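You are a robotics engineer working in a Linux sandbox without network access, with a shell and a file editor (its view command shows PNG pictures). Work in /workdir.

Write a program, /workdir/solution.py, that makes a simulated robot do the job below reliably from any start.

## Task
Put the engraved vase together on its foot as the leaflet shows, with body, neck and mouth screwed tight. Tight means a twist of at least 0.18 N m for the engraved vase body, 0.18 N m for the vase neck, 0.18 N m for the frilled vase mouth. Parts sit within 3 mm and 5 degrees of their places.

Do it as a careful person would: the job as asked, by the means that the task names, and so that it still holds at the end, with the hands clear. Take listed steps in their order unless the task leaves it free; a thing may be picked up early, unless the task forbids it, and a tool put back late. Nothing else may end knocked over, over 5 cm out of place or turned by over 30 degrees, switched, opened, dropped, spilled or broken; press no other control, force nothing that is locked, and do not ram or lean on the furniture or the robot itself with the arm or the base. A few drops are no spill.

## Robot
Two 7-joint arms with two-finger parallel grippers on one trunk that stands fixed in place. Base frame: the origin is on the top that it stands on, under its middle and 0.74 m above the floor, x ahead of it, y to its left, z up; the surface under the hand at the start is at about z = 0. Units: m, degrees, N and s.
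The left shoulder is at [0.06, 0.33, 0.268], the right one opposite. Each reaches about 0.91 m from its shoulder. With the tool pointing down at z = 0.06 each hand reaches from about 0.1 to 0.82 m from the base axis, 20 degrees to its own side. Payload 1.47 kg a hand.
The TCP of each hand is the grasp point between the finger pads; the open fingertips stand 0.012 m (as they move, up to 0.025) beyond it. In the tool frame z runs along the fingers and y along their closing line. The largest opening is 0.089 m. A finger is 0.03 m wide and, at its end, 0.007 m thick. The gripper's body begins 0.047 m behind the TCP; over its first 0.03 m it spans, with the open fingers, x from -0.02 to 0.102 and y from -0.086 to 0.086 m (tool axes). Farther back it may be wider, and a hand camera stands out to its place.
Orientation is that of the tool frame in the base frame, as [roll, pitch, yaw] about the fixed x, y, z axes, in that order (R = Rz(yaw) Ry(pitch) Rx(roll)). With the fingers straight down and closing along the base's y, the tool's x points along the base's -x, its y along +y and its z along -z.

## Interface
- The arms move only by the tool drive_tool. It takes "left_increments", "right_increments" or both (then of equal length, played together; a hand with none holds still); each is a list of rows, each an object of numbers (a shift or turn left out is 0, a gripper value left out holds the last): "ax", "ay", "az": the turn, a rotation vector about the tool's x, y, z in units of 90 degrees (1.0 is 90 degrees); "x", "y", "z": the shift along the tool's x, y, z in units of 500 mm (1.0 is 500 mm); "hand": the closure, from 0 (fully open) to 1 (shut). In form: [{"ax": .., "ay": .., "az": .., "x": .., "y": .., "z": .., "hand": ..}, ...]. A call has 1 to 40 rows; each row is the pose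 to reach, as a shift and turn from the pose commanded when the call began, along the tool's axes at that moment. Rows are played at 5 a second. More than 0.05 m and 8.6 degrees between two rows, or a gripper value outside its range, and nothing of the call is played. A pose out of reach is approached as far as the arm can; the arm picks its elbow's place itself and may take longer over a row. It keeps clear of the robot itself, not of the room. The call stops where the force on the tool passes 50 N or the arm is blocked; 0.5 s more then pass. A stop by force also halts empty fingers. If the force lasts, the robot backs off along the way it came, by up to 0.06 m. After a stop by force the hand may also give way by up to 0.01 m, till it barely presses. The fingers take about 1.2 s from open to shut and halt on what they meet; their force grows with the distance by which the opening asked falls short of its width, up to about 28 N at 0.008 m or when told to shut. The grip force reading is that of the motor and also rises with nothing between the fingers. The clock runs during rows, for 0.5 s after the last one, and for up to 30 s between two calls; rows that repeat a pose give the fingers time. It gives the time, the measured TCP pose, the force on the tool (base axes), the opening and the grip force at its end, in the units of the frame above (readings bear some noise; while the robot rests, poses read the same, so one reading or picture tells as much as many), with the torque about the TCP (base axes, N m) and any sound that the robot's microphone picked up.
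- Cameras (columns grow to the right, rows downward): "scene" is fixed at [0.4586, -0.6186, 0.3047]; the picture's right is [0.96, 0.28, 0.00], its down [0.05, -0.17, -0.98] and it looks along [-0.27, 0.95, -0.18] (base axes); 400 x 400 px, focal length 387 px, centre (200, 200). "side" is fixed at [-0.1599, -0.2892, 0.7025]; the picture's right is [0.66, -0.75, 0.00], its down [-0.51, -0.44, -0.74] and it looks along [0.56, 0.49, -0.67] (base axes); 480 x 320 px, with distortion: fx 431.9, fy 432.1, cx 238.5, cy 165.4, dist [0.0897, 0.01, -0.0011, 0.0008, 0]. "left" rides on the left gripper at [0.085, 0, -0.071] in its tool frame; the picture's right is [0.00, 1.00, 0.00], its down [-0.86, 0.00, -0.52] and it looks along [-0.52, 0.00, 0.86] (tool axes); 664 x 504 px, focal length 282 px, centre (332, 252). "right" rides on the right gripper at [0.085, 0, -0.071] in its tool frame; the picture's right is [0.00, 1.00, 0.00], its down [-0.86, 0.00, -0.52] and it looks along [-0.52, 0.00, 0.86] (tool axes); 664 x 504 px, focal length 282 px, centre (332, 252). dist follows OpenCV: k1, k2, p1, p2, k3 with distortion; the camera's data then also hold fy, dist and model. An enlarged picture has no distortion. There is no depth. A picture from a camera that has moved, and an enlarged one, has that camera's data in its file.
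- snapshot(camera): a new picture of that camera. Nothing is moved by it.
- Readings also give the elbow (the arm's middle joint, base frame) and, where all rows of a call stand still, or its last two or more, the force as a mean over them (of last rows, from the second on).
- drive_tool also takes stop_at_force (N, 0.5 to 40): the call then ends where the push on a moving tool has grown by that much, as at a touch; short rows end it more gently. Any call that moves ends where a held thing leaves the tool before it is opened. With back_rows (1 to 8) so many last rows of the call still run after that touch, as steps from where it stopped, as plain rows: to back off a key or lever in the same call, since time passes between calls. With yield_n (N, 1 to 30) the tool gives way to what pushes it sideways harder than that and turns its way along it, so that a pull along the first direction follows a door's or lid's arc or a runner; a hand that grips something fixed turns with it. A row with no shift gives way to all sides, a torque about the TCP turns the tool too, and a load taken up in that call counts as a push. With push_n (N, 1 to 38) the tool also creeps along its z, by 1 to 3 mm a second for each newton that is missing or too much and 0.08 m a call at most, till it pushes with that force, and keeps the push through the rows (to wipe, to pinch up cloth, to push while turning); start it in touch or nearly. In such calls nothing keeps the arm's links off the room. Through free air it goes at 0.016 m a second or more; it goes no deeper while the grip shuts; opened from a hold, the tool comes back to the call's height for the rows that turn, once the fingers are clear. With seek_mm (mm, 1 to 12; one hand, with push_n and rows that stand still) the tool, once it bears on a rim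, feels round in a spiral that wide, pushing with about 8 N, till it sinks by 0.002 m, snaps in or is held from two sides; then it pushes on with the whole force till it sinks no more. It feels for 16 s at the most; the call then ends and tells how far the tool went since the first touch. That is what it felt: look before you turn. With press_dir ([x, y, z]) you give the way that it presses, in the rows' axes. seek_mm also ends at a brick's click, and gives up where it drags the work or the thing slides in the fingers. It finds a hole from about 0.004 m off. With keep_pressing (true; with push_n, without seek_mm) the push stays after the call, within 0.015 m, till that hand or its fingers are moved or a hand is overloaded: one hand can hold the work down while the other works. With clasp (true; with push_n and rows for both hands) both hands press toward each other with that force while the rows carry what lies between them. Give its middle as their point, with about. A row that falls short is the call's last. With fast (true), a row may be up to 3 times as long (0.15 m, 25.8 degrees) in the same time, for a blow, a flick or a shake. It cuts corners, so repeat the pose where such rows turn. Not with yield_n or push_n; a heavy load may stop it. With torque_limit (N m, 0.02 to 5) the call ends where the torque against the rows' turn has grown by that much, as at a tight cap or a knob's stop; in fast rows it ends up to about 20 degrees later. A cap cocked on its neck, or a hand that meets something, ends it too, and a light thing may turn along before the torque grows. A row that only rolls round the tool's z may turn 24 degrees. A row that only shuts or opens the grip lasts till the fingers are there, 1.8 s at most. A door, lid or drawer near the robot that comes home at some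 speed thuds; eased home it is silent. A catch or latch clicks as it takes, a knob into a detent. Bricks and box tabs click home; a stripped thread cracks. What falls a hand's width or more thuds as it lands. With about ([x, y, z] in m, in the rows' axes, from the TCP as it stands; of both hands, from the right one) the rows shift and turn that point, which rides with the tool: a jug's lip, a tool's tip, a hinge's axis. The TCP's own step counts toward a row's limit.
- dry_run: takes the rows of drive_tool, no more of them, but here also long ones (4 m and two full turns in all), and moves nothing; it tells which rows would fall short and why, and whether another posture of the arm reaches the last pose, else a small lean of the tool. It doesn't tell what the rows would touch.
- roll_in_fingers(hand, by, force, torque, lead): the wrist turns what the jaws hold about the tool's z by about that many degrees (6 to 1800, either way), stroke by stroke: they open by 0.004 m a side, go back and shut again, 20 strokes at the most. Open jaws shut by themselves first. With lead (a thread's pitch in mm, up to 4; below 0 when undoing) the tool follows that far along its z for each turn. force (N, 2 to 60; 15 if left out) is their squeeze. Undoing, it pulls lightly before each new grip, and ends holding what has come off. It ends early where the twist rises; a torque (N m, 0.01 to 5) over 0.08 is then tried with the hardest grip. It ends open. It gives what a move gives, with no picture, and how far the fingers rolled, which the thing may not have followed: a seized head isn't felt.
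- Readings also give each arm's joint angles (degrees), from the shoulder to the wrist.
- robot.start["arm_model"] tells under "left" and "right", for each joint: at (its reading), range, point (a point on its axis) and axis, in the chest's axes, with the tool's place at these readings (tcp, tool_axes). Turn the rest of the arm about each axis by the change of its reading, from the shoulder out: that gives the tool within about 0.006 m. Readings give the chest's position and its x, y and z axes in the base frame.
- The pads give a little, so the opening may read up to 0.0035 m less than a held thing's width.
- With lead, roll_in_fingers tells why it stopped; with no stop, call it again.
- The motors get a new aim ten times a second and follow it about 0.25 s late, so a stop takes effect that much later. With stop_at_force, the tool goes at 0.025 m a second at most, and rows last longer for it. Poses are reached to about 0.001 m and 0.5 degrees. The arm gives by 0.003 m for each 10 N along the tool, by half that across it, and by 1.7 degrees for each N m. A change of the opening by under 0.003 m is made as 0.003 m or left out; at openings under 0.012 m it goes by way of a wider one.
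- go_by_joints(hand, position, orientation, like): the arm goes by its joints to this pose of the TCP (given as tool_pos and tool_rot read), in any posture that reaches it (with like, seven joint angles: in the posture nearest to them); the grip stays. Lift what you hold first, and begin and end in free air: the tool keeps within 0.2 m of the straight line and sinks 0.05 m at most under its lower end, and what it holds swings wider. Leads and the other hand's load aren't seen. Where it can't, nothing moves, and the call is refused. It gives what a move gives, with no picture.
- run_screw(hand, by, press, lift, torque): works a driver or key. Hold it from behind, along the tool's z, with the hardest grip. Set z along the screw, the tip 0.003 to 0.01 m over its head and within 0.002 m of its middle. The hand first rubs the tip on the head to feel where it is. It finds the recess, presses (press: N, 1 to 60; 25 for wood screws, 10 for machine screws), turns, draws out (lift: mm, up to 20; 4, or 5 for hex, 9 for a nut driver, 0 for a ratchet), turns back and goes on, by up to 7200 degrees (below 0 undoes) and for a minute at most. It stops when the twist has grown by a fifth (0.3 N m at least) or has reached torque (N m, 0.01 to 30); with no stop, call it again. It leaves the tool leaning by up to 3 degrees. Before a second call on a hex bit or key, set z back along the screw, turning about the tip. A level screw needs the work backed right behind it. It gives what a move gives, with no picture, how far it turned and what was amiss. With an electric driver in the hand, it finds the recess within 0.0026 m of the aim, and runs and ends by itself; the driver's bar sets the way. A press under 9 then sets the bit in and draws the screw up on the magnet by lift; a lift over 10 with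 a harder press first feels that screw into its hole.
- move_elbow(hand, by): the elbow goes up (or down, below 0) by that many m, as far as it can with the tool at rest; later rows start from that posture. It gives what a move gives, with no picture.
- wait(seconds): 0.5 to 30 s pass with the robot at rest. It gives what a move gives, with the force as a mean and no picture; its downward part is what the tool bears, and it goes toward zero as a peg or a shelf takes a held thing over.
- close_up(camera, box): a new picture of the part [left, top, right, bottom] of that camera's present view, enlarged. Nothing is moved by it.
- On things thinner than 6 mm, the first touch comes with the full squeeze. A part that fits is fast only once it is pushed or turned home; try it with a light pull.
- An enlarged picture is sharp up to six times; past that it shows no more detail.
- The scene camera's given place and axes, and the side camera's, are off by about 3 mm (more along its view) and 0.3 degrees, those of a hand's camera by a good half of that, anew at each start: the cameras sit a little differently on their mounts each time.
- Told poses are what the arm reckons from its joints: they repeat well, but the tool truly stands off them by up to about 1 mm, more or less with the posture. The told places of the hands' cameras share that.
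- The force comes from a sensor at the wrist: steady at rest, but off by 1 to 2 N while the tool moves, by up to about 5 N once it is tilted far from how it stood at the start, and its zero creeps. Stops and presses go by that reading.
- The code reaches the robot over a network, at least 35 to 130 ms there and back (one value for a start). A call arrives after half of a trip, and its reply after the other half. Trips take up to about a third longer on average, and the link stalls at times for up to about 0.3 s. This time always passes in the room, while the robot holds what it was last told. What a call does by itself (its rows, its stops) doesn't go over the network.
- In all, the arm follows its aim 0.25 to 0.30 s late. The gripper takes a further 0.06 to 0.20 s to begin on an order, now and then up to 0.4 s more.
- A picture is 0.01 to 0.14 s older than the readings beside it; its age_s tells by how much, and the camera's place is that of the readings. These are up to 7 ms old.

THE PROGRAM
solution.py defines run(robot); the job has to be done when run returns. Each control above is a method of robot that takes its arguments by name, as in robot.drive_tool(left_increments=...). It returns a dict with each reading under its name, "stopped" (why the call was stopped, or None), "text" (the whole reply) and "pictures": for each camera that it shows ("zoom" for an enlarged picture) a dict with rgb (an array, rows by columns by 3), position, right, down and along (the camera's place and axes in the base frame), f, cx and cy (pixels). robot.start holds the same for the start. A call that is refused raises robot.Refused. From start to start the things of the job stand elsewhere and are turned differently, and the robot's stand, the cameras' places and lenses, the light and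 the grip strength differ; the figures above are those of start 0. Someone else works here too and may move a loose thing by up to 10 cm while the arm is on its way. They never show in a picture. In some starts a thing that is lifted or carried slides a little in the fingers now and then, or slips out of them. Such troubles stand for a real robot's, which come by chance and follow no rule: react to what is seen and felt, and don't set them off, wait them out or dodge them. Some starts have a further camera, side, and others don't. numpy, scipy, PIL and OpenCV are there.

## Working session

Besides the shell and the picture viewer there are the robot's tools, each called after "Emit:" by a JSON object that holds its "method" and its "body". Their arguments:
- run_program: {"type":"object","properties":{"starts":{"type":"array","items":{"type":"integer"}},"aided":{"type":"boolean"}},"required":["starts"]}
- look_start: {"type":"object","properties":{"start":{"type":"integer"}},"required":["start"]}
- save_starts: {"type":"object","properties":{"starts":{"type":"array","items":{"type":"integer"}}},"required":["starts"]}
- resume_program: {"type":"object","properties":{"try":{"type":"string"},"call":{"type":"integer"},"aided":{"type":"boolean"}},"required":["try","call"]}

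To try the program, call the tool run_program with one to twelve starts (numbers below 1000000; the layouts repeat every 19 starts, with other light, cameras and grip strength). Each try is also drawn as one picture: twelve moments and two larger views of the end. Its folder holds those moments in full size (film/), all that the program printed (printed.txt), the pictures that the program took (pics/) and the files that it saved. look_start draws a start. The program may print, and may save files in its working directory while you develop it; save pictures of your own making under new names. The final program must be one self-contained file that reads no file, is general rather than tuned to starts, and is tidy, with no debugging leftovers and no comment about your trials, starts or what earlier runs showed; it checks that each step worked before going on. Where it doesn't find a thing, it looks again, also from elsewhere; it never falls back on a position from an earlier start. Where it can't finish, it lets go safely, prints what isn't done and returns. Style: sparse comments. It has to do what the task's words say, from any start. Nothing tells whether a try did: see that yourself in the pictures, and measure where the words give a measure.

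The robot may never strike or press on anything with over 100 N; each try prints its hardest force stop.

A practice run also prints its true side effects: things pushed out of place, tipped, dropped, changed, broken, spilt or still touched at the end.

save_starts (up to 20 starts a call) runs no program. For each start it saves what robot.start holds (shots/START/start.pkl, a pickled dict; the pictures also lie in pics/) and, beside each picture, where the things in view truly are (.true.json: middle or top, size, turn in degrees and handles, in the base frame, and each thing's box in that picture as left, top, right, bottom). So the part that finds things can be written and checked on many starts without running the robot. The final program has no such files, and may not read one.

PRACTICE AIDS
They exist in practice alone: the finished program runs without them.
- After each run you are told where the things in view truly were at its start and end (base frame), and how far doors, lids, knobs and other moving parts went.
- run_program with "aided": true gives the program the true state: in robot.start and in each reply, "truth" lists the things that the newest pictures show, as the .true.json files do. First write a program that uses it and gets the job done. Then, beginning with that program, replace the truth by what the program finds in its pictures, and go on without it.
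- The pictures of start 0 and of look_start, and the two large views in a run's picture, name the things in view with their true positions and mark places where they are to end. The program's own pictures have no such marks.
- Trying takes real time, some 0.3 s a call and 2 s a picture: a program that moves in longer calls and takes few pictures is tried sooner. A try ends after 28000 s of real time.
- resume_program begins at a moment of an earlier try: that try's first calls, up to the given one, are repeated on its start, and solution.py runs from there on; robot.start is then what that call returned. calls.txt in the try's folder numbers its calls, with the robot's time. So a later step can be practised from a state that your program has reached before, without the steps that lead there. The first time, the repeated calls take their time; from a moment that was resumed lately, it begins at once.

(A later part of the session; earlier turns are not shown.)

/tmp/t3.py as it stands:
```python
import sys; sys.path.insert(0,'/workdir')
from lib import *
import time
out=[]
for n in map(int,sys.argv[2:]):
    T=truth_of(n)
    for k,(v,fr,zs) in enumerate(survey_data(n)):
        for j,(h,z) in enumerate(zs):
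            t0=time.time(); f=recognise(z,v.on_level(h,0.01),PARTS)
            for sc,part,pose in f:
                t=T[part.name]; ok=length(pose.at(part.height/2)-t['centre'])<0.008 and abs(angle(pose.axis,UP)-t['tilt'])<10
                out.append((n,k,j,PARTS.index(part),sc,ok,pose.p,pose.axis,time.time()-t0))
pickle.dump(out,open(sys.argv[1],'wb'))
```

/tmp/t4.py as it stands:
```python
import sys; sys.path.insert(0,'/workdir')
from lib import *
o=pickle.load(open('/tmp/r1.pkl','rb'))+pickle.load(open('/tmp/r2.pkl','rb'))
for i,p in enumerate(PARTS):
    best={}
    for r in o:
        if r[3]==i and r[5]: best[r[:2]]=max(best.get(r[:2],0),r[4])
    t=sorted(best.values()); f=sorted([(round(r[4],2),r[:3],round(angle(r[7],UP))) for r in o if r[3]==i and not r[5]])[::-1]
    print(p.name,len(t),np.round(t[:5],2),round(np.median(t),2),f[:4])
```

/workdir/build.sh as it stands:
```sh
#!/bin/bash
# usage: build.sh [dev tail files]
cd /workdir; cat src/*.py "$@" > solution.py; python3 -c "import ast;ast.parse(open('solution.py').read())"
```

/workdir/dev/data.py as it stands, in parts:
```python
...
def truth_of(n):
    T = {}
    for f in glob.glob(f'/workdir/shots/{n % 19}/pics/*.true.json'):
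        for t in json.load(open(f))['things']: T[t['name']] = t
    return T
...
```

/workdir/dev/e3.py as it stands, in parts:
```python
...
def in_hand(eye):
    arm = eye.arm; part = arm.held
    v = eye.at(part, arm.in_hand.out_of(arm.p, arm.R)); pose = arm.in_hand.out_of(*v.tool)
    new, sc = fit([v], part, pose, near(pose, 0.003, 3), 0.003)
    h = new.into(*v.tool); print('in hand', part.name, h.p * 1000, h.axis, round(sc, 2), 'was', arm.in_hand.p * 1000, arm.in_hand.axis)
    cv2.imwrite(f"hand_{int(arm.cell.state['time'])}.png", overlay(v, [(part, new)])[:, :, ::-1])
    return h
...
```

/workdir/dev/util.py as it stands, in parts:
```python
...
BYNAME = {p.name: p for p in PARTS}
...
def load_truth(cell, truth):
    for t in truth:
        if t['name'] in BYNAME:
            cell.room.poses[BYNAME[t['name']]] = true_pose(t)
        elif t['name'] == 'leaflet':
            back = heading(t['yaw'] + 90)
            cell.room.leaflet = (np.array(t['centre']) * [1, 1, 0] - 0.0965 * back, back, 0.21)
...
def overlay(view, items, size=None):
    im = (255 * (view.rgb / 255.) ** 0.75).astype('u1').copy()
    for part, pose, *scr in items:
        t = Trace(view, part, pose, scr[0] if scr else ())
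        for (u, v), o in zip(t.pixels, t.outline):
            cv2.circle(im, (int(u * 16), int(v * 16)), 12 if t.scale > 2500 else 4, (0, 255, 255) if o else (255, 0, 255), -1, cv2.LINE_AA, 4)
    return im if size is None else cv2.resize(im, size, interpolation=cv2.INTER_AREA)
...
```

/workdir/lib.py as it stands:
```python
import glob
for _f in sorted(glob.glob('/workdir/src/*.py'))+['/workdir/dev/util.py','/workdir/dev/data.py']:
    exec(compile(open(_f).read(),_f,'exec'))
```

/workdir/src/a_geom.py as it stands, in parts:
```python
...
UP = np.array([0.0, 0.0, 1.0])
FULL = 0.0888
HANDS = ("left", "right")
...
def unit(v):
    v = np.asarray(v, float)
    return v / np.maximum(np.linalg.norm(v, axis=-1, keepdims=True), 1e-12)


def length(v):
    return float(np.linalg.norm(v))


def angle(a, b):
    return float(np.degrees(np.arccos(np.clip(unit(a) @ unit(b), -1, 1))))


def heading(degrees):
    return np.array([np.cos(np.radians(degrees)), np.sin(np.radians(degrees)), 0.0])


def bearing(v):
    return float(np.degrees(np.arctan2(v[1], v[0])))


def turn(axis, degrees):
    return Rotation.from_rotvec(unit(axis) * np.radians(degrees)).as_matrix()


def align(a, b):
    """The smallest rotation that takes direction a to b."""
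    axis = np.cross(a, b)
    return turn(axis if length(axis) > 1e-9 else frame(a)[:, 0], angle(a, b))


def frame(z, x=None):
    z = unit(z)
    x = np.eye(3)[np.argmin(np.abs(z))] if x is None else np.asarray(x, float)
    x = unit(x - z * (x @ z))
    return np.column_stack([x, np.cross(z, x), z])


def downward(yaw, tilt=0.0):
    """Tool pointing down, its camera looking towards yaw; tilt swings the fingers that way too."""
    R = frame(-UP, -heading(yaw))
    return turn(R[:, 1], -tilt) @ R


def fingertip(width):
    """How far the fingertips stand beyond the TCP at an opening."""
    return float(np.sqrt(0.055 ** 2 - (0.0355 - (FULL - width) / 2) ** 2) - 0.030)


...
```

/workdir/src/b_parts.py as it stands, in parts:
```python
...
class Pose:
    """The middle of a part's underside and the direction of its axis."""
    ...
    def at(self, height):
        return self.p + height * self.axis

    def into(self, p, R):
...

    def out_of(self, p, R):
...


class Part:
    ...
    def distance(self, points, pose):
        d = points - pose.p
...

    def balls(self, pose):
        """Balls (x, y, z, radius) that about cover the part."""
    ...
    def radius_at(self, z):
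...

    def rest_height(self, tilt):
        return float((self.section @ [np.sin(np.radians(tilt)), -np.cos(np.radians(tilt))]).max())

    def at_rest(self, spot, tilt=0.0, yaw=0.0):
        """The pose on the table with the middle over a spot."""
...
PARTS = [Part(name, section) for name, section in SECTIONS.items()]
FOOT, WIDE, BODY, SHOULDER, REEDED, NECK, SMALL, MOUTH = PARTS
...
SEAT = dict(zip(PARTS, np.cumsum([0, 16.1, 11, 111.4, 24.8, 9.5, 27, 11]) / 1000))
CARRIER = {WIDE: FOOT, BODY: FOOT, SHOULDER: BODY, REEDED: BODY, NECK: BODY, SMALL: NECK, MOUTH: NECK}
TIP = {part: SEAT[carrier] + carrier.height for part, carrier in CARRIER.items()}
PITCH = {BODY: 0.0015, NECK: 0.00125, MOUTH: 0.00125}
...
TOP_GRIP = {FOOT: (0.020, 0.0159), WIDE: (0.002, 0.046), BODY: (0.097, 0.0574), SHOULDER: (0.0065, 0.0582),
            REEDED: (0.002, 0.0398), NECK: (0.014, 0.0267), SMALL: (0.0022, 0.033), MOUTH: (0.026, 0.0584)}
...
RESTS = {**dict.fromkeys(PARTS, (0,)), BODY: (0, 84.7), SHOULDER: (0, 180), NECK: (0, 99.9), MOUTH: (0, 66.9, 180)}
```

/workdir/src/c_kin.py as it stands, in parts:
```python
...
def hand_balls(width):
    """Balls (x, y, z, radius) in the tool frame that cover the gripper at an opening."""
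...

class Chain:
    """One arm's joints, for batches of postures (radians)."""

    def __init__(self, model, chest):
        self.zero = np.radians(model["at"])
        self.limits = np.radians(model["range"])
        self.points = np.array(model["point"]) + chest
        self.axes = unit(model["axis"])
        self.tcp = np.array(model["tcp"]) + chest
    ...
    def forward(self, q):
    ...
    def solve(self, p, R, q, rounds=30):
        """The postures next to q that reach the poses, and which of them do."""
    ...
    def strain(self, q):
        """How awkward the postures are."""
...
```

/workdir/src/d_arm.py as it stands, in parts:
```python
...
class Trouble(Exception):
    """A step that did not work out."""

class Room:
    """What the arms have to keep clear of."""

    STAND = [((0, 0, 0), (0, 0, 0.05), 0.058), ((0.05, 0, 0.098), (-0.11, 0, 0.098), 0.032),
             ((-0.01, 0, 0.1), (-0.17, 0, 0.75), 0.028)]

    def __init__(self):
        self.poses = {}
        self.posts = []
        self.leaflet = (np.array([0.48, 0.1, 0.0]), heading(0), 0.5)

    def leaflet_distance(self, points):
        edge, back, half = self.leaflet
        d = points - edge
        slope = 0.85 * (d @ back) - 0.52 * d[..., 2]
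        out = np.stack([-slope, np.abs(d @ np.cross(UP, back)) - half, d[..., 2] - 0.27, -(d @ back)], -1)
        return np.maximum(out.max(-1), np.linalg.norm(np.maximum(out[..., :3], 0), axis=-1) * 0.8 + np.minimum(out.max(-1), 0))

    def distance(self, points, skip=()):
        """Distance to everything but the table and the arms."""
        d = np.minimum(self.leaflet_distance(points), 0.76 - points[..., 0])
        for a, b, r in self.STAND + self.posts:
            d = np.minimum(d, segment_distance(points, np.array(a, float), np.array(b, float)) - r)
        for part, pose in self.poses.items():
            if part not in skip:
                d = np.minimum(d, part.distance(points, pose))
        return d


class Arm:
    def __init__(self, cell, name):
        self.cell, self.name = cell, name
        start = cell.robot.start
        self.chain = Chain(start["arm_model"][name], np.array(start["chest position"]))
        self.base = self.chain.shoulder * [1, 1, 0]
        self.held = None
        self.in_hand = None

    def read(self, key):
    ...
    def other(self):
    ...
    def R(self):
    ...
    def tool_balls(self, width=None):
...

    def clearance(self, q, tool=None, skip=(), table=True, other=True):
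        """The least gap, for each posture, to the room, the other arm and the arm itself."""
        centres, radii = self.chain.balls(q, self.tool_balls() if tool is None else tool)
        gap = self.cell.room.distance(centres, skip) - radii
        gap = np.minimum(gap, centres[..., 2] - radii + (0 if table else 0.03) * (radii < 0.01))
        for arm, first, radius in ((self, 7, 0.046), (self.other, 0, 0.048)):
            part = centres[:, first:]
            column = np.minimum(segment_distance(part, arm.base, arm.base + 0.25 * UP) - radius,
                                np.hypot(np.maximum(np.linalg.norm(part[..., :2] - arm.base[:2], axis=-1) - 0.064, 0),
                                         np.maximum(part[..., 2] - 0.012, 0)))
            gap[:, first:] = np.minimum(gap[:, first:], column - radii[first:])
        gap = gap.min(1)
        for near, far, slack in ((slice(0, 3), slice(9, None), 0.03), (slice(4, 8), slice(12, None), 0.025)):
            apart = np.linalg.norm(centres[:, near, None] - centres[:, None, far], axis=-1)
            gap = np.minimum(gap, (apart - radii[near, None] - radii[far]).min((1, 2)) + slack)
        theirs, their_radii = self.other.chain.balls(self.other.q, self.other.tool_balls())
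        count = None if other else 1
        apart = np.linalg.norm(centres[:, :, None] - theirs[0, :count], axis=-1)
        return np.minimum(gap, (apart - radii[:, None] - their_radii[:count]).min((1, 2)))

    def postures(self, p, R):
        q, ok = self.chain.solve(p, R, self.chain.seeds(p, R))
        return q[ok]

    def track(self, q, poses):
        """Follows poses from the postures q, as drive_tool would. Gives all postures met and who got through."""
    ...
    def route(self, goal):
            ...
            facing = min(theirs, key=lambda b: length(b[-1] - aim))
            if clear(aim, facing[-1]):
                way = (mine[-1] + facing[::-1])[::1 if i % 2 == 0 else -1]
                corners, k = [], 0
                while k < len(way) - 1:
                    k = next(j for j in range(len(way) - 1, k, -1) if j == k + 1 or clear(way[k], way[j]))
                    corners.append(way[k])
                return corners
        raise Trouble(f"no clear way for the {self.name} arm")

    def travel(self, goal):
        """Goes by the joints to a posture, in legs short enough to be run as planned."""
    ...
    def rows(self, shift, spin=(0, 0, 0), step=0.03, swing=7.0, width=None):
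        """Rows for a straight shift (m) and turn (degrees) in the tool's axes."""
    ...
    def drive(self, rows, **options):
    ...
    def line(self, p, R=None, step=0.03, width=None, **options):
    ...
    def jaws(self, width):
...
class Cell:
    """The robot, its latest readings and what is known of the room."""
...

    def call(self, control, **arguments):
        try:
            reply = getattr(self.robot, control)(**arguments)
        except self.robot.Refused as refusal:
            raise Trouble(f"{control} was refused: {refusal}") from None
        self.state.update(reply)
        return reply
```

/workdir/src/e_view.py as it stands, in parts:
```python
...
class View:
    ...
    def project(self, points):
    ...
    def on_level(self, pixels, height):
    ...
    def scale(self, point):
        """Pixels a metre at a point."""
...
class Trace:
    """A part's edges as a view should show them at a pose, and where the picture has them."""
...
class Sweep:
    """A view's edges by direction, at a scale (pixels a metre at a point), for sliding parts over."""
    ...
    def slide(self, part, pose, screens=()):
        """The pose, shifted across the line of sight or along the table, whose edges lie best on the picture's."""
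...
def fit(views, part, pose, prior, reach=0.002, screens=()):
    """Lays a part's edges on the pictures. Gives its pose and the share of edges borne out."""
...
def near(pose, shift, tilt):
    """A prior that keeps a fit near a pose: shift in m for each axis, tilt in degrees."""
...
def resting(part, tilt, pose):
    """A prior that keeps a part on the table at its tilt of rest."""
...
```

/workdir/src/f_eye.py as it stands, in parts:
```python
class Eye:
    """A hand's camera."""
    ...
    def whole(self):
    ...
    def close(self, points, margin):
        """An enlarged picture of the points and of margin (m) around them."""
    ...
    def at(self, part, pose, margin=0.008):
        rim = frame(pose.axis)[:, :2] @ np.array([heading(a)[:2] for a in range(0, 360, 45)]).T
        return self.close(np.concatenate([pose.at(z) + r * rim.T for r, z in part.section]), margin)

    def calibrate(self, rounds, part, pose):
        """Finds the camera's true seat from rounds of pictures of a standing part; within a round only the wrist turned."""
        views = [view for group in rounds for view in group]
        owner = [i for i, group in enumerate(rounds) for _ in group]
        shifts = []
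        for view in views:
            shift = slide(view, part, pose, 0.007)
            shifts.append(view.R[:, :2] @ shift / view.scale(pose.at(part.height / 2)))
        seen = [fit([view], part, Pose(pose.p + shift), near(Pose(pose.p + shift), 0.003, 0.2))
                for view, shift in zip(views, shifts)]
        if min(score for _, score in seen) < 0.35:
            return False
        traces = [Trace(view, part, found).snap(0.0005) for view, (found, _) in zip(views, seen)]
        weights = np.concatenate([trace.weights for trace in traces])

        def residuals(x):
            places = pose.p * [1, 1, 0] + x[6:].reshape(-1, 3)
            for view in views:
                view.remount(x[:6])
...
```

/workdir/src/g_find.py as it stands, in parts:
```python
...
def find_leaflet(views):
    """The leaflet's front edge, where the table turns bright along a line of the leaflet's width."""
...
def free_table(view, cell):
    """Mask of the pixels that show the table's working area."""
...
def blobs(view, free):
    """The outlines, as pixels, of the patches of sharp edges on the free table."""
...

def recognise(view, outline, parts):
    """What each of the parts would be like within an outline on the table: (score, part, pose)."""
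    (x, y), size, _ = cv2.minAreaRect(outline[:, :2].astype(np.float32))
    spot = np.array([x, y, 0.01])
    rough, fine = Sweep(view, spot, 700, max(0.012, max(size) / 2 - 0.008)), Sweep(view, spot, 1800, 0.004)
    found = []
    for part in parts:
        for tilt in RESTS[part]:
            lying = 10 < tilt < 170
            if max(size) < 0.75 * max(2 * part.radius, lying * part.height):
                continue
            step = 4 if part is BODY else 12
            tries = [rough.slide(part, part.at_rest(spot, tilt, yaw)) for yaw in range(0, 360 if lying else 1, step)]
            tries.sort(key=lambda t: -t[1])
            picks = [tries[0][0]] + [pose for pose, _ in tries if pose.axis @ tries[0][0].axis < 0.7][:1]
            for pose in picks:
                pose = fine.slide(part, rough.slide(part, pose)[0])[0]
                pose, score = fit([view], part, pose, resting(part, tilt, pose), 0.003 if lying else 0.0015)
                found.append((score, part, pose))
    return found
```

View /workdir/v/a.png

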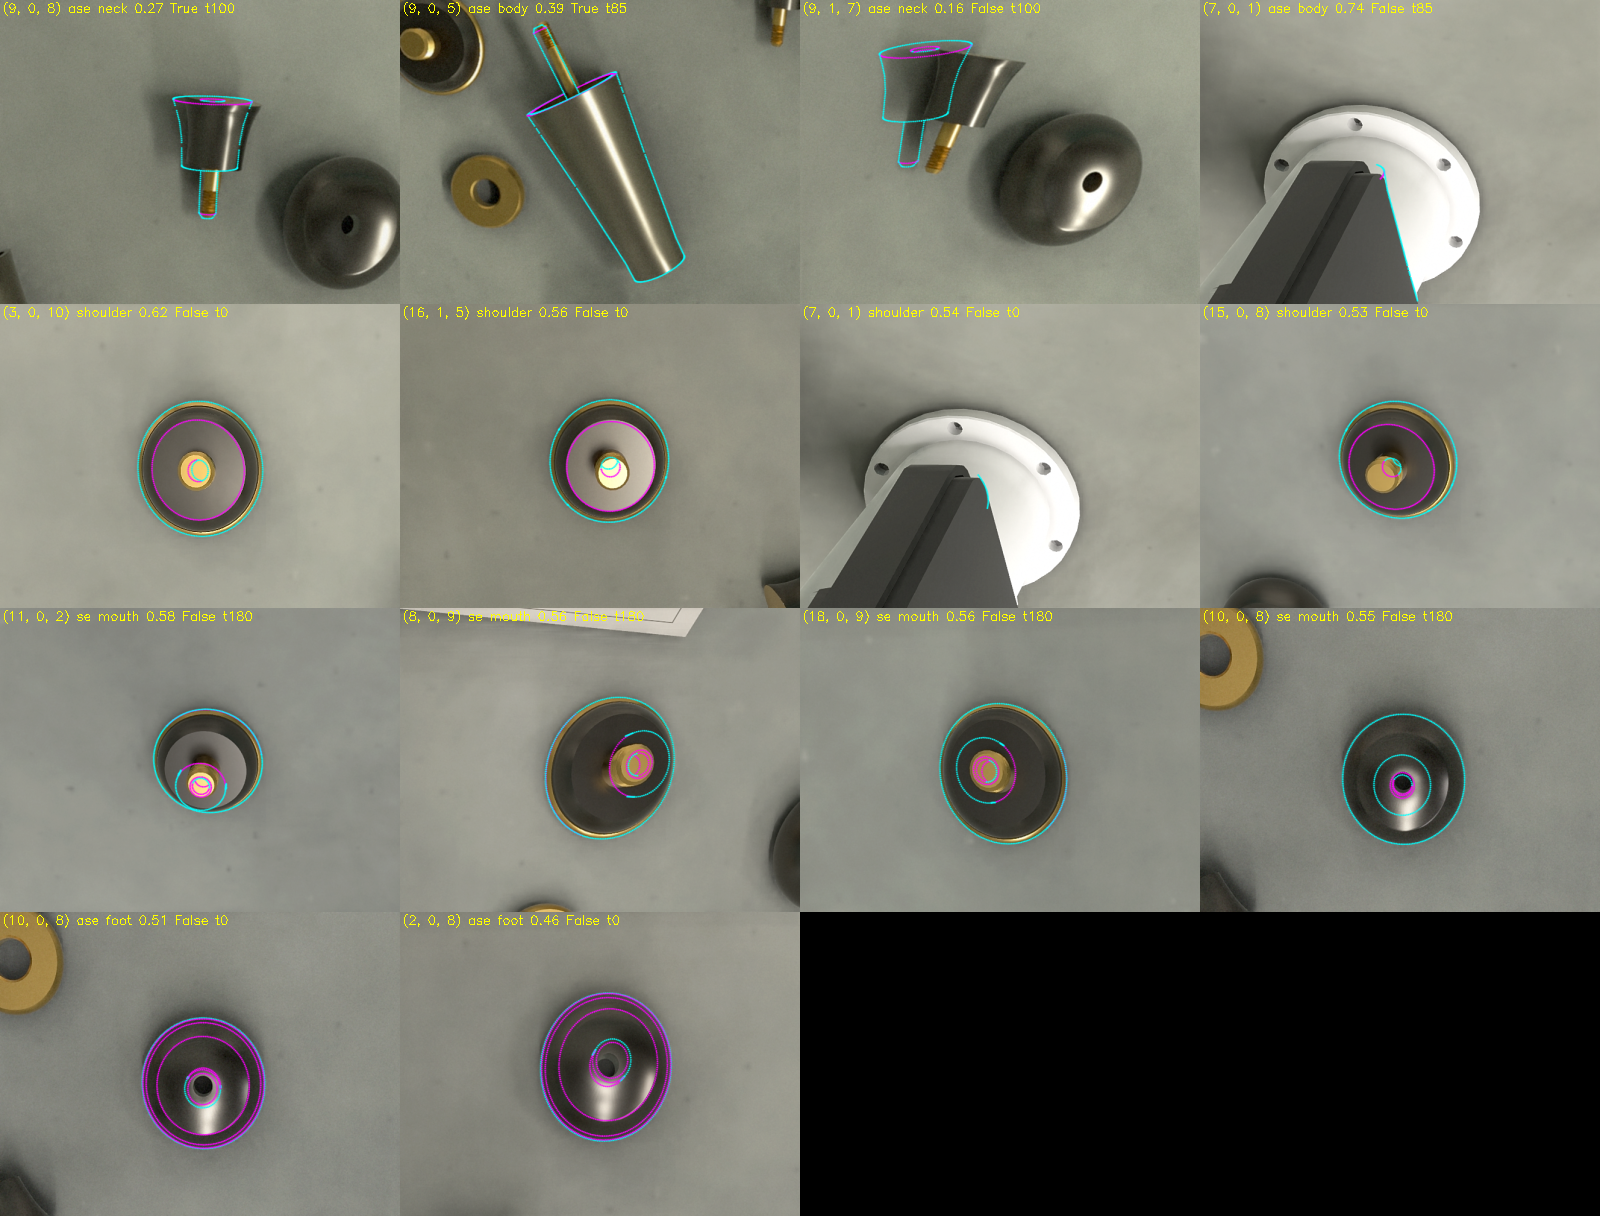

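```bash
cd /workdir && python3 - <<'EOF'
s=open('/workdir/src/g_find.py').read()
a=s.index('def recognise(')
s=s[:a]+'''def brassy(view, part, pose):
    """The share of a part's picture that is of a warmer colour than its surroundings."""
    hull = cv2.convexHull(view.project(part.rims(pose)).astype(np.float32))
    inside = cv2.fillConvexPoly(np.zeros(view.rgb.shape[:2], np.uint8), hull.astype(np.int32), 1) > 0
    smooth = cv2.blur(view.image, (5, 5))
    warmth = (smooth[..., 0] - smooth[..., 2]) / (smooth[..., 0] + smooth[..., 2] + 60)
    return float(np.mean(warmth[inside] > np.median(warmth[~inside]) + 0.12)) if inside.any() and not inside.all() else 0.0


def settle(view, part, tilt, pose, reach, screens=()):
    """Fits a resting part to a close picture, from a pose that is within reach (m) of the true one."""
    centre, yaw = pose.at(part.height / 2), bearing(pose.axis)
    sweep = Sweep(view, centre, 1800, reach)
    swings = np.linspace(-1, 1, 9) * np.degrees(0.012 / part.height) if 10 < tilt < 170 else [0]
    pose = max((sweep.slide(part, part.at_rest(centre, tilt, yaw + swing), screens) for swing in swings),
               key=lambda found: found[1])[0]
    return fit([view], part, pose, resting(part, tilt, pose), 0.0015, screens)


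def recognise(view, outline, parts):
    """How each of the parts would lie within an outline on the table: (score, part, pose)."""
    (x, y), size, _ = cv2.minAreaRect(outline[:, :2].astype(np.float32))
    spot = np.array([x, y, 0.01])
    sweep = Sweep(view, spot, 1000, max(0.012, max(size) / 2 - 0.008))
    found = []
    for part in parts:
        for tilt in RESTS[part]:
            lying = 10 < tilt < 170
            if max(size) < 0.75 * max(2 * part.radius, lying * part.height):
                continue
            yaws = range(0, 360, 3 if part is BODY else 10) if lying else [0]
            tries = sorted((sweep.slide(part, part.at_rest(spot, tilt, yaw)) for yaw in yaws), key=lambda t: -t[1])
            for pose in [tries[0][0]] + [pose for pose, _ in tries if pose.axis @ tries[0][0].axis < 0.7][:1]:
                pose, score = settle(view, part, tilt, sweep.slide(part, pose)[0], 0.005)
                score *= min(1, Trace(view, part, pose).share / 0.7) * (0.75 if tilt > 170 else 1)
                if part in (SHOULDER, MOUTH) and brassy(view, part, pose) > 0.04:
                    score *= 0.5
                found.append((score, part, pose))
    return found
'''
open('/workdir/src/g_find.py','w').write(s)
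s=open('/workdir/src/b_parts.py').read()
s=s.replace('''    def rest_height(self''','''    def rims(self, pose):
        """Points on the circles of the section's corners."""
        spokes = np.array([heading(a) for a in range(0, 360, 30)]) @ frame(pose.axis).T
        return np.concatenate([pose.at(z) + r * spokes for r, z in self.section])

    def rest_height(self''')
open('/workdir/src/b_parts.py','w').write(s)
s=open('/workdir/src/f_eye.py').read()
s=s.replace('''        rim = frame(pose.axis)[:, :2] @ np.array([heading(a)[:2] for a in range(0, 360, 45)]).T
        return self.close(np.concatenate([pose.at(z) + r * rim.T for r, z in part.section]), margin)''','''        return self.close(part.rims(pose), margin)''')
s=s.replace('''        shifts = []
        for view in views:
            shift = slide(view, part, pose, 0.007)
            shifts.append(view.R[:, :2] @ shift / view.scale(pose.at(part.height / 2)))
        seen = [fit([view], part, Pose(pose.p + shift), near(Pose(pose.p + shift), 0.003, 0.2))
                for view, shift in zip(views, shifts)]
''','''        rough = [Sweep(view, pose.p, 1800, 0.008).slide(part, pose)[0] for view in views]
        seen = [fit([view], part, guess, near(guess, 0.003, 0.2)) for view, guess in zip(views, rough)]
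''')
open('/workdir/src/f_eye.py','w').write(s)
s=open('/tmp/t3.py').read()
s=s.replace("time.time()-t0))","time.time()-t0,brassy(z,part,pose)))")
open('/tmp/t3.py','w').write(s)
EOF
cat >> /tmp/t4.py <<'EOF'
m=[]
for key in set(r[:3] for r in o if r[5] and r[4]>0.3):
    rs=[r for r in o if r[:3]==key]; t=max((r for r in rs if r[5]),key=lambda r:r[4]); f=max((r for r in rs if not r[5]),key=lambda r:r[4])
    m.append((round(t[4]-f[4],2),key,t[3],f[3]))
print(sorted(m)[:8])
for i,p in enumerate(PARTS):
    b=[r[9] for r in o if r[3]==i and r[5]]; print(p.name,np.round(np.percentile(b,[0,10,50,90,100]),3))
print(np.mean([r[8] for r in o]))
EOF
export OMP_NUM_THREADS=1 OPENBLAS_NUM_THREADS=1; time (python3 /tmp/t3.py /tmp/r1.pkl 0 1 2 3 4 5 6 7 8 9 & python3 /tmp/t3.py /tmp/r2.pkl 10 11 12 13 14 15 16 17 18; wait); python3 /tmp/t4.py
```

```text
vase foot 38 [0.59 0.6  0.61 0.62 0.64] 0.7 [(0.51, (10, 0, 8), 0), (0.46, (2, 0, 8), 0), (0.4, (13, 0, 9), 0), (0.39, (9, 0, 7), 0)]
wide bead ring 37 [0.59 0.62 0.63 0.65 0.67] 0.76 [(0.34, (3, 0, 10), 0), (0.31, (15, 0, 8), 0), (0.31, (10, 1, 1), 0), (0.31, (2, 0, 3), 0)]
engraved vase body 38 [0.48 0.5  0.53 0.54 0.54] 0.68 [(0.41, (6, 1, 1), 85), (0.38, (2, 0, 4), 85), (0.37, (16, 0, 6), 86), (0.33, (16, 1, 6), 87)]
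vase shoulder 38 [0.44 0.51 0.53 0.53 0.57] 0.67 [(0.36, (8, 1, 6), 0), (0.33, (9, 0, 1), 0), (0.32, (8, 0, 5), 0), (0.32, (4, 1, 3), 0)]
reeded bead ring 38 [0.58 0.62 0.64 0.66 0.67] 0.78 [(0.4, (9, 1, 5), 0), (0.38, (14, 0, 2), 0), (0.38, (9, 1, 3), 0), (0.37, (10, 1, 7), 0)]
vase neck 36 [0.58 0.59 0.59 0.63 0.66] 0.76 [(0.43, (6, 1, 1), 100), (0.41, (17, 1, 4), 100), (0.41, (1, 0, 3), 100), (0.39, (16, 1, 6), 99)]
small bead ring 37 [0.59 0.63 0.63 0.66 0.67] 0.75 [(0.34, (11, 0, 1), 0), (0.34, (2, 1, 3), 0), (0.33, (17, 1, 2), 0), (0.31, (13, 1, 3), 0)]
frilled vase mouth 38 [0.39 0.41 0.44 0.46 0.46] 0.56 [(0.53, (13, 0, 5), 68), (0.5, (7, 0, 3), 67), (0.46, (4, 0, 5), 67), (0.41, (18, 1, 5), 67)]
[(0.05, (6, 1, 1), 2, 5), (0.13, (17, 1, 4), 2, 5), (0.15, (3, 0, 9), 7, 7), (0.16, (10, 0, 5), 7, 7), (0.18, (9, 0, 7), 3, 0), (0.18, (13, 0, 5), 2, 7), (0.19, (1, 0, 3), 2, 5), (0.19, (4, 0, 5), 2, 7)]
vase foot [0.149 0.207 0.248 0.338 0.359]
wide bead ring [0.171 0.301 0.884 0.925 0.952]
engraved vase body [0.03  0.034 0.067 0.12  0.134]
vase shoulder [0.    0.    0.    0.    0.007]
reeded bead ring [0.574 0.801 0.943 0.971 0.987]
vase neck [0.011 0.115 0.149 0.526 0.7  ]
small bead ring [0.259 0.34  0.939 0.981 0.986]
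frilled vase mouth [0.    0.    0.    0.    0.008]
2.7989770549431974
real	9m8.712s
user	16m23.197s
sys	0m35.596s
```

```bash
cd /workdir && python3 - <<'EOF'
s=open('/workdir/src/g_find.py').read()
s=s.replace('''                if part in (SHOULDER, MOUTH) and brassy(view, part, pose) > 0.04:
                    score *= 0.5
''','''                if part not in (BODY, NECK) and (brassy(view, part, pose) > 0.06) == (part in (SHOULDER, MOUTH)):
                    score *= 0.5
''')
s+='''

def silhouette(view, part, pose):
    return cv2.convexHull(view.project(part.rims(pose)).astype(np.float32))


def share_within(inner, outer):
    return cv2.intersectConvexConvex(inner, outer)[0] / max(cv2.contourArea(inner), 1.0)


def scan(arm, wanted):
    """Looks at the table from where the hand is, and gives the poses of those wanted parts that it sees."""
    room, view = arm.cell.room, arm.eye.whole()
    found, guesses = {}, []
    for outline in blobs(view, free_table(view, arm.cell)):
        hull = outline.astype(np.float32)
        there = [(part, silhouette(view, part, pose)) for part, pose in room.poses.items()]
        there = [(part, shape) for part, shape in there if share_within(shape, hull) > 0.3]
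        fixed = [part for part, _ in there if part not in wanted]
        if fixed and sum(share_within(hull, shape) for part, shape in there if part in fixed) > 0.45:
            continue
        if len(there) == 1 and share_within(there[0][1], hull) > 0.85 and share_within(hull, there[0][1]) > 0.5:
            found[there[0][0]] = room.poses[there[0][0]]
            continue
        guesses.append(view.on_level(outline, 0.01))
    missing = [part for part in wanted if part not in found]
    guesses = [guess for outline in guesses if missing
               for guess in recognise(arm.eye.close(outline, 0.012), outline, missing)]
    for score, part, pose in sorted(guesses, key=lambda guess: -guess[0]):
        taken = [*found.items(), *((other, at) for other, at in room.poses.items() if other not in wanted)]
        core = part.balls(pose)[:, :3]
        if score > 0.36 and part not in found and all(other.distance(core, at).min() > 0.0 for other, at in taken):
            found[part] = pose
    return {part: pose for part, pose in found.items() if part in wanted}


VIEWPOINTS = [("left", (0.34, 0.10, 0.44), 180, -8), ("left", (0.34, 0.38, 0.44), 180, -8),
              ("right", (0.34, -0.15, 0.44), 180, -8), ("left", (0.36, 0.16, 0.36), 180, 12),
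              ("left", (0.30, 0.52, 0.36), -120, 10), ("left", (0.36, 0.25, 0.40), -90, -10),
              ("right", (0.36, -0.10, 0.40), 90, -10), ("right", (0.36, -0.10, 0.36), 150, 12)]


def survey(cell, wanted, needed):
    """Finds the wanted parts anew, from one viewpoint after another until the needed ones are seen."""
    found = {}
    for name, p, yaw, tilt in VIEWPOINTS:
        try:
            arm = cell.use(name)
            arm.reach([(np.array(p), downward(yaw, tilt), 0)])
        except Trouble:
            continue
        found.update(scan(arm, [part for part in wanted if part not in found]))
        cell.room.poses.update(found)
        if all(part in found for part in needed):
            return
    raise Trouble("not found: " + ", ".join(part.name for part in needed if part not in found))
'''
s=s.replace("    hull = cv2.convexHull(view.project(part.rims(pose)).astype(np.float32))\n    inside = cv2.fillConvexPoly(np.zeros(view.rgb.shape[:2], np.uint8), hull.astype(np.int32), 1) > 0","    hull = silhouette(view, part, pose).astype(np.int32)\n    inside = cv2.fillConvexPoly(np.zeros(view.rgb.shape[:2], np.uint8), hull, 1) > 0")
open('/workdir/src/g_find.py','w').write(s)

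s=open('/workdir/src/d_arm.py').read()
s=s.replace('''        self.held = None
        self.in_hand = None
''','''        self.park = np.radians([55 * np.sign(self.base[1]) * self.chain.sense, -20, 0, 135, 0, 50, 0])
        self.held = self.in_hand = None
        self.eye = Eye(self)
''')
s=s.replace("table=True, other=True):","table=True, parked=False):")
s=s.replace('''        theirs, their_radii = self.other.chain.balls(self.other.q, self.other.tool_balls())
        count = None if other else 1
        apart = np.linalg.norm(centres[:, :, None] - theirs[0, :count], axis=-1)
        return np.minimum(gap, (apart - radii[:, None] - their_radii[:count]).min((1, 2)))

    def postures(self, p, R):
        q, ok = self.chain.solve(p, R, self.chain.seeds(p, R))
        return q[ok]
''','''        theirs, their_radii = self.other.chain.balls(self.other.park if parked else self.other.q, HAND_HULL)
        apart = np.linalg.norm(centres[:, :, None] - theirs[0], axis=-1)
        return np.minimum(gap, (apart - radii[:, None] - their_radii).min((1, 2)))

    def plan(self, targets, back=0.0, tool=None, skip=(), least=0.003):
        """Ways to reach targets (p, R, cost) from back (m) along the tool: (cost, index, posture there), best first."""
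        tool = self.tool_balls() if tool is None else tool
        index = [i for i, (p, R, _) in enumerate(targets) if length(p - self.chain.shoulder) < 0.95
                 and (self.cell.room.distance(p + tool[:, :3] @ R.T, skip) - tool[:, 3]).min() > least]
        if not index:
            return []
        seeds = [self.chain.seeds(*targets[i][:2]) for i in index]
        index = np.repeat(index, len(seeds[0]))
        p, R, cost = (np.array([targets[i][k] for i in index], float) for k in range(3))
        q, ok = self.chain.solve(p, R, np.concatenate(seeds))
        if not ok.any():
            return []
        index, p, R, cost, q = (v[ok] for v in (index, p, R, cost, q))
        trail, ok = self.track(q, [(p - d * R[:, :, 2], R) for d in np.linspace(0, back, 1 + int(np.ceil(back / 0.035)))])
        gap = np.min([self.clearance(q, tool, skip, table=False, parked=True) for q in trail.transpose(1, 0, 2)], 0)
        cost += np.maximum(self.chain.strain(trail[:, 0]), self.chain.strain(trail[:, -1]))
        cost += 150 * np.maximum(0, 0.015 - gap)
        return [(cost[k], index[k], trail[k, -1]) for k in np.argsort(cost) if ok[k] and gap[k] > least]

    def take_up(self, ways):
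        """Travels to the first of the planned ways that it can get to, and gives its index."""
        ways = sorted(ways, key=lambda way: way[0] + 0.05 * length(way[2] - self.q))
        trouble = Trouble(f"out of the {self.name} arm's reach")
        for _, index, q in ways[:6]:
            try:
                self.travel(q)
                return index
            except NoWay as error:
                trouble = error
        raise trouble

    def reach(self, targets, **options):
        return self.take_up(self.plan(targets, **options))
''')
s=s.replace('''class Room:''','''class NoWay(Trouble):
    """A move that was not begun."""


class Room:''').replace('raise Trouble(f"no clear way','raise NoWay(f"no clear way').replace('raise Trouble(f"{control} was refused','raise NoWay(f"{control} was refused')
s=s.replace('''    def call(self, control''','''    def use(self, name):
        """Gives an arm, with the other one out of its way."""
        arm = self.arms[name]
        if np.abs(arm.other.q - arm.other.park).max() > 0.2:
            arm.other.travel(arm.other.park)
        return arm

    def call(self, control''')
open('/workdir/src/d_arm.py','w').write(s)
s=open('/workdir/src/c_kin.py').read()
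s=s.replace('''class Chain:''','''HAND_HULL = np.array([(0, -0.04, -0.005, 0.03), (0, 0.04, -0.005, 0.03), (0, -0.04, -0.06, 0.045), (0, 0.04, -0.06, 0.045),
                      (0, 0, -0.11, 0.07), (0, 0, -0.16, 0.045), (0.075, 0, -0.085, 0.035)])


class Chain:''')
open('/workdir/src/c_kin.py','w').write(s)
s=open('/workdir/src/b_parts.py').read()
s+='''# Taken at a slant: the heights at which the pads may bear, and how deep between them that spot may lie.
HOLDS = {FOOT: ((0.026,), 0.006), WIDE: ((0.0055,), 0.004), BODY: ((0.06, 0.07), 0.014), SHOULDER: ((0.0095,), 0.007),
         REEDED: ((0.005,), 0.004), NECK: ((0.015, 0.017, 0.019, 0.021), 0.008), SMALL: ((0.0055,), 0.004),
         MOUTH: ((0.039,), 0.012)}
'''
open('/workdir/src/b_parts.py','w').write(s)
EOF
cat > src/h_hand.py <<'EOF'


# ---------------------------------------------------------------- taking and putting down

HOVER = 0.07


class Grip:
    """A way to hold a part: its pose in the tool frame, and its width between the pads."""

    def __init__(self, part, pose, width, cost=0.0):
        self.part, self.pose, self.width, self.cost = part, pose, width, cost
        self.opening = min(FULL, max(width + 0.022, 2 * part.radius + 0.012))

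    @classmethod
    def from_above(cls, part):
        height, width = TOP_GRIP[part]
        return cls(part, Pose((0, 0, height + fingertip(width)), -UP), width)

    @classmethod
    def slanted(cls, part, pose, lean, side):
        """The surest hold, at a lean to the part's axis, that keeps the fingers off the table now and upright."""
        axis = np.array([side * np.sin(np.radians(lean)), 0, -np.cos(np.radians(lean))])
        heights, deepest = HOLDS[part]
        best = None
        for height in heights:
            width = 2 * part.radius_at(height)
            stands = [(height, np.radians(-lean))]
            if pose.axis[2] < 0.9:
                stands.append((pose.at(height)[2], np.radians(angle(pose.axis, UP) - lean)))
            for aside in np.linspace(-0.01, 0.01, 11):
                depth = min(deepest, *((z - 0.002 - 0.015 * abs(np.sin(t)) + aside * np.sin(t)) / np.cos(t) for z, t in stands))
                merit = min(depth, 0.015 - abs(aside)) - 0.01 * abs(aside)
                grip = cls(part, Pose((side * aside, 0, fingertip(width) - depth) - height * axis, axis), width)
                palm = np.array([ball for ball in hand_balls(width) if ball[2] < -0.035])
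                if (best is None or merit > best[0]) and (part.distance(palm[:, :3], grip.pose) - palm[:, 3]).min() > 0.005:
                    best = merit, grip
        if best is None or best[0] < 0.001:
            return None
        best[1].cost = 0.01 * lean + 150 * max(0, min(deepest, 0.006) - best[0])
        return best[1]

    def tool(self, pose, roll):
        """The tool's pose for the part's, rolled about the part's axis."""
        R = frame(pose.axis, UP if pose.axis[2] < 0.9 else heading(0)) @ turn(UP, roll)
        R = R @ frame(self.pose.axis, -UP if self.pose.axis[2] > -0.999 else heading(0)).T
        return pose.p - R @ self.pose.p, R


def takes(arm, pose, grips):
    """The ways to take a resting part with the grips: (cost, (grip, roll), posture), best first."""
    ways = []
    for grip in grips:
        rolls = range(-180, 180, 20) if pose.axis[2] > 0.9 else range(-30, 31, 15) if grip.part is BODY else [0]
        targets = [(*grip.tool(pose, roll), grip.cost + (pose.axis[2] < 0.9) * abs(roll) / 40) for roll in rolls]
        ways += [(cost, (grip, rolls[i]), q)
                 for cost, i, q in arm.plan(targets, HOVER, hand_balls(grip.opening), [grip.part])]
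    return sorted(ways, key=lambda way: way[0])


def look_at(arm, part):
    """The pose of a part on the table, from a close picture."""
    room = arm.cell.room
    pose = room.poses[part]
    tilt = min(RESTS[part], key=lambda tilt: abs(tilt - angle(pose.axis, UP)))
    view = arm.eye.at(part, pose, 0.012)
    screens = [(other, at) for other, at in room.poses.items() if other is not part and length(at.p - pose.p) < 0.2]
    pose, score = settle(view, part, tilt, pose, 0.012, screens)
    note("look", part, pose, score, view)
    if score < 0.3:
        raise Trouble(f"the {part.name} is not where it was")
    return part.at_rest(pose.at(part.height / 2), tilt, bearing(pose.axis))


def look_in_hand(arm, reach=0.004):
    """Measures how the held part sits in the fingers."""
    part = arm.held
    view = arm.eye.at(part, arm.in_hand.out_of(arm.p, arm.R))
    guess = arm.in_hand.out_of(*view.tool)
    pose, score = fit([view], part, guess, near(guess, 0.003, 4), reach)
    note("in hand", part, pose.into(*view.tool), score, view, pose)
    if score < 0.25:
        raise Trouble(f"the {part.name} does not sit in the fingers as it should")
    arm.in_hand = pose.into(*view.tool)


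def push(arm, goal, force, step=0.001):
    """Goes straight to goal unless something holds against that with about this force. Tells whether it did."""
    way, before = unit(goal - arm.p), np.array(arm.read("force"))
    for _ in range(6):
        arm.line(goal, step=step, stop_at_force=force)
        if (before - arm.read("force")) @ way > 0.5 * force:
            return True
        if not arm.cell.state["stopped"]:
            break
    return False


def pick(arm, part, ways):
    room = arm.cell.room
    arm.jaws(ways[0][1][0].opening)
    grip, roll = arm.take_up(ways)
    arm.jaws(grip.opening)
    for _ in range(3):
        before, room.poses[part] = room.poses[part], look_at(arm, part)
        p, R = grip.tool(room.poses[part], roll)
        if length(room.poses[part].p - before.p) < 0.002:
            break
        arm.line(p - HOVER * R[:, 2], R)
    arm.line(p - 0.035 * R[:, 2], R)
    if push(arm, p, 5, 0.004) and length(arm.p - p) > 0.003:
        arm.line(p - HOVER * R[:, 2])
        raise Trouble(f"the fingers met something on their way to the {part.name}")
    show(arm, "at")
    arm.jaws(0)
    show(arm, "shut")
    if not -0.006 < arm.width - grip.width < 0.008:
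        arm.jaws(grip.opening)
        arm.line(p - HOVER * R[:, 2])
        raise Trouble(f"the fingers missed the {part.name}")
    arm.held, arm.in_hand = part, room.poses.pop(part).into(arm.p, arm.R)
    arm.line(arm.p + 0.02 * UP)
    arm.line(arm.p - 0.04 * arm.R[:, 2])
    show(arm, "up")
    look_in_hand(arm)
    return grip


def upright_at(arm, spot, R):
    """The tool pose nearest to R in which the held part stands upright on a spot."""
    R = align(R @ arm.in_hand.axis, UP) @ R
    return spot - R @ arm.in_hand.p, R


def put_down(arm, spots, opening):
    """Stands the held part on one of the spots (place, cost) of the table."""
    part = arm.held
    targets = [(*upright_at(arm, spot + 0.03 * UP, turn(UP, yaw) @ arm.R), cost) for spot, cost in spots for yaw in range(0, 360, 20)]
    spot = spots[arm.reach(targets, back=0.0) // 18][0]
    look_in_hand(arm)
    p, R = upright_at(arm, spot, arm.R)
    arm.line(p + 0.005 * UP, R)
    push(arm, p - 0.003 * UP, 3, 0.0006)
    show(arm, f"set {p}")
    arm.jaws(opening)
    arm.cell.room.poses[part], arm.held = Pose(spot), None
    arm.line(arm.p - HOVER * arm.R[:, 2])
EOF
cat > dev/help.py <<'EOF'
def show(arm, tag):
    s = arm.cell.state
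    stop = (s['stopped'] or '')[:70]
    print(f"{tag}: t={s['time']} p={np.round(arm.p*1000,1)} rot={arm.read('tool_rot')} j7={arm.read('joint angles')[6]} F={arm.read('force')} T={arm.read('wrist_torque')} w={arm.width} {stop}")
    extra = [l for l in s['text'].split('\n') if l and not l.startswith(('left_', 'right_', 'chest', 'time', 'left joints', 'right joints', 'stopped in row'))]
    if extra: print('   ', extra)
_n = [0]
def note(tag, part, pose, score, view=None, world=None):
    _n[0] += 1
    print(f"[{_n[0]}] {tag} {part.name} {np.round(pose.p*1000,1)} {np.round(pose.axis,3)} {score:.2f}")
    if view is not None: cv2.imwrite(f"n{_n[0]:03d}.jpg", overlay(view, [(part, world or pose)])[:, :, ::-1])
def roll(arm, deg, **kw):
    return arm.drive(arm.rows((0, 0, 0), (0, 0, deg), swing=20), **kw)
def moving(cell):
    return [(t['name'][-6:], t['centre'], t['yaw'], t['tilt']) for t in cell.state.get('truth', []) if t['name'] in BYNAME]
EOF
cat > dev/e5.py <<'EOF'
def calib(arm, part):
    pose = arm.cell.room.poses[part]
    arm.reach([(pose.at(0.16), downward(y), 0) for y in range(0, 360, 30)]); rounds = []
    roll(arm, arm.read('joint angles')[6])
    for z, turns in ((0.16, (-110, 110, 110)), (0.06, (0, -110, -110))):
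        arm.line(pose.at(z)); rounds.append([])
        for t in turns:
            if t: roll(arm, t)
            rounds[-1].append(arm.eye.at(part, pose, 0.012))
    arm.eye.calibrate(rounds, part, pose)
def over(arm, part):
    room = arm.cell.room; foot = room.poses[FOOT]; c = CARRIER[part]
    arm.reach([(*upright_at(arm, foot.at(TIP[part] + 0.055), downward(y)), 0) for y in range(0, 360, 30)])
    look_in_hand(arm)
    views = []
    for k in (0, 90):
        if k: roll(arm, k)
        v = arm.eye.at(c, room.poses[c]); scr = [(o, q) for o, q in room.poses.items() if o is not c and length(q.p[:2] - foot.p[:2]) < 0.01]
        scr.append((part, arm.in_hand.out_of(*v.tool)))
        g = Sweep(v, room.poses[c].p, 1800, 0.006).slide(c, room.poses[c], scr)[0]
        top, sc = fit([v], c, g, near(g, np.array([0.005, 0.005, 0.0007]), 0.2), screens=scr); note('stud', c, top, sc, v); views.append(top.p)
    xy = np.mean(views, 0)[:2]
    for o in list(room.poses):
        if o is not FOOT and length(room.poses[o].p[:2] - foot.p[:2]) < 0.01: room.poses[o].p[:2] = xy
    foot.p[:2] = xy
    if part in PITCH: roll(arm, arm.read('joint angles')[6] - 140)
    p, R = upright_at(arm, foot.at(TIP[part] + 0.003), arm.R)
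    arm.line(p, R); arm.line(p, R); show(arm, 'near')
    return p
def slip_on(arm, part):
    room = arm.cell.room
    g = pick(arm, part, takes(arm, room.poses[part], [Grip.from_above(part)]))
    p = over(arm, part)
    print(push(arm, p - (TIP[part] + 0.005 - SEAT[part]) * UP, 4), (p[2] - TIP[part] - 0.003 + SEAT[part]) * 1000); show(arm, 'seated')
    arm.jaws(g.opening); room.poses[part] = Pose(room.poses[FOOT].at(SEAT[part])); arm.held = None
    arm.line(arm.p + (TIP[part] - SEAT[part] + 0.05) * UP)
def stand(arm, part, leans, spot):
    pose = arm.cell.room.poses[part]
    grips = [g for g in (Grip.slanted(part, pose, l, s) for l in leans for s in (1, -1)) if g]
    ways = takes(arm, pose, grips); print([(round(c, 2), np.round(w[0].pose.axis, 2), w[1]) for c, w, q in ways[:4]], np.degrees(ways[0][2]))
    g = pick(arm, part, ways)
    put_down(arm, [(np.array(spot), 0)], g.opening)
def run(robot):
    cell = Cell(robot); room = cell.room
    room.leaflet = find_leaflet([cell.arms[h].eye.view(robot.start['pictures'][h]) for h in HANDS])[1]
    survey(cell, PARTS, PARTS)
    arm = cell.use('left'); calib(arm, REEDED)
    slip_on(arm, WIDE)
    stand(arm, BODY, (60, 70), (0.27, 0.03, 0))
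    g = pick(arm, BODY, takes(arm, room.poses[BODY], [Grip.from_above(BODY)]))
    p = over(arm, BODY)
    print(push(arm, p - 0.012 * UP, 4, 0.0007)); show(arm, 'on stud')
    pickle.dump({p.name: (q.p, q.axis) for p, q in room.poses.items()} | {'mount': arm.eye.mount, 'leaflet': room.leaflet}, open('state.pkl', 'wb'))
    for i in range(4):
        roll(arm, 70, push_n=5, torque_limit=0.3); show(arm, 'turn')
    cell.call('snapshot', camera='scene'); print(moving(cell))
EOF
./build.sh dev/util.py dev/help.py dev/e5.py; cat > /tmp/t6.py <<'EOF'
import sys; sys.path.insert(0,'/workdir')
from lib import *
import time
class Rb:
    def __init__(s,st): s.start=st
cell=Cell(Rb(pickle.load(open('/workdir/shots/1/start.pkl','rb')))); load_truth(cell,truth_of(1).values())
for a in cell.arms.values(): print(a.chain.sense,a.chain.forward(a.park)[0],a.chain.forward(a.park)[1][0][:,2],np.degrees(a.chain.limits).T)
for part,tilt,leans in ((BODY,84.7,(50,60,70,80)),(NECK,99.9,(45,50,55,60,65)),(WIDE,0,(10,20,30)),(MOUTH,0,(10,20,30)),(FOOT,0,(10,20,30))):
    pose=part.at_rest(np.array([0.233,0.097,0]),tilt,-15)
    for l in leans:
        g=Grip.slanted(part,pose,l,1)
        if not g: print(part.name,l,None); continue
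        p,R=g.tool(pose,0); t0=time.time(); w=takes(cell.arms['left'],pose,[g])
        print(part.name,l,g.pose.p,round(g.cost,2),p,R[:,2],len(w),w and round(w[0][0],2),round(time.time()-t0,2))
EOF
python3 /tmp/t6.py
```

```text
-1.0 [[0.3065 0.6817 0.2679]] [ 0.1484  0.212  -0.9659] [[-175. -116. -175.   -3. -175.  -95. -175.]
 [ 175.  118.  175.  181.  175.  178.  175.]]
1.0 [[ 0.3064 -0.6821  0.268 ]] [ 0.1485 -0.2121 -0.9659] [[-175. -116. -175.   -3. -175.  -95. -175.]
 [ 175.  118.  175.  181.  175.  178.  175.]]
engraved vase body 50 [-0.0516  0.      0.054 ] 0.5 [0.2287 0.0982 0.0328] [-0.5499  0.1473 -0.8221] 25 0.51 0.03
engraved vase body 60 [-0.052   0.      0.0393] 0.6 [0.2194 0.1006 0.0318] [-0.4036  0.1082 -0.9085] 25 0.61 0.04
engraved vase body 70 [-0.0564  0.      0.0298] 0.7 [0.218  0.101  0.0324] [-0.2451  0.0657 -0.9673] 25 0.75 0.04
engraved vase body 80 [-0.0591  0.      0.0197] 0.8 [0.2164 0.1014 0.0326] [-0.0791  0.0212 -0.9966] 25 1.13 0.04
vase neck 45 [-0.0088  0.      0.0338] 0.48 [0.2413 0.0948 0.0294] [-0.7903  0.2118 -0.575 ] 0 [] 0.0
vase neck 50 [-0.0121  0.      0.0334] 0.67 [0.2419 0.0946 0.0295] [-0.7389  0.198  -0.6441] 0 [] 0.0
vase neck 55 [-0.0132  0.      0.0315] 0.65 [0.2402 0.0951 0.0302] [-0.6818  0.1827 -0.7083] 0 [] 0.0
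vase neck 60 [-0.0142  0.      0.0303] 0.74 [0.2389 0.0954 0.0313] [-0.6196  0.166  -0.7672] 0 [] 0.0
vase neck 65 [-0.017   0.      0.0287] 0.79 [0.239  0.0954 0.031 ] [-0.5527  0.1481 -0.8202] 0 [] 0.0
wide bead ring 10 [-0.011   0.      0.0259] 0.31 [0.2267 0.097  0.0274] [-0.1736  0.     -0.9848] 14 1.8 0.03
wide bead ring 20 [-0.0119  0.      0.0264] 0.53 [0.2309 0.097  0.0289] [-0.342   0.     -0.9397] 14 2.29 0.04
wide bead ring 30 [-0.0127  0.      0.0268] 0.74 [0.2353 0.097  0.0296] [-0.5    0.    -0.866] 6 2.88 0.03
frilled vase mouth 10 [-0.0068  0.      0.0475] 0.1 [0.2346 0.097  0.048 ] [-0.1736  0.     -0.9848] 19 0.8 0.04
frilled vase mouth 20 [-0.0133  0.      0.0457] 0.2 [0.2361 0.097  0.0475] [-0.342   0.     -0.9397] 21 1.0 0.04
frilled vase mouth 30 [-0.0195  0.      0.0429] 0.3 [0.2375 0.097  0.0469] [-0.5    0.    -0.866] 17 1.22 0.05
vase foot 10 [-0.0045  0.      0.0446] 0.1 [0.2363 0.097  0.0447] [-0.1736  0.     -0.9848] 19 1.69 0.04
vase foot 20 [-0.0089  0.      0.0434] 0.2 [0.2395 0.097  0.0438] [-0.342   0.     -0.9397] 16 1.92 0.04
vase foot 30 [-0.013   0.      0.0415] 0.3 [0.2425 0.097  0.0424] [-0.5    0.    -0.866] 8 2.26 0.04
```

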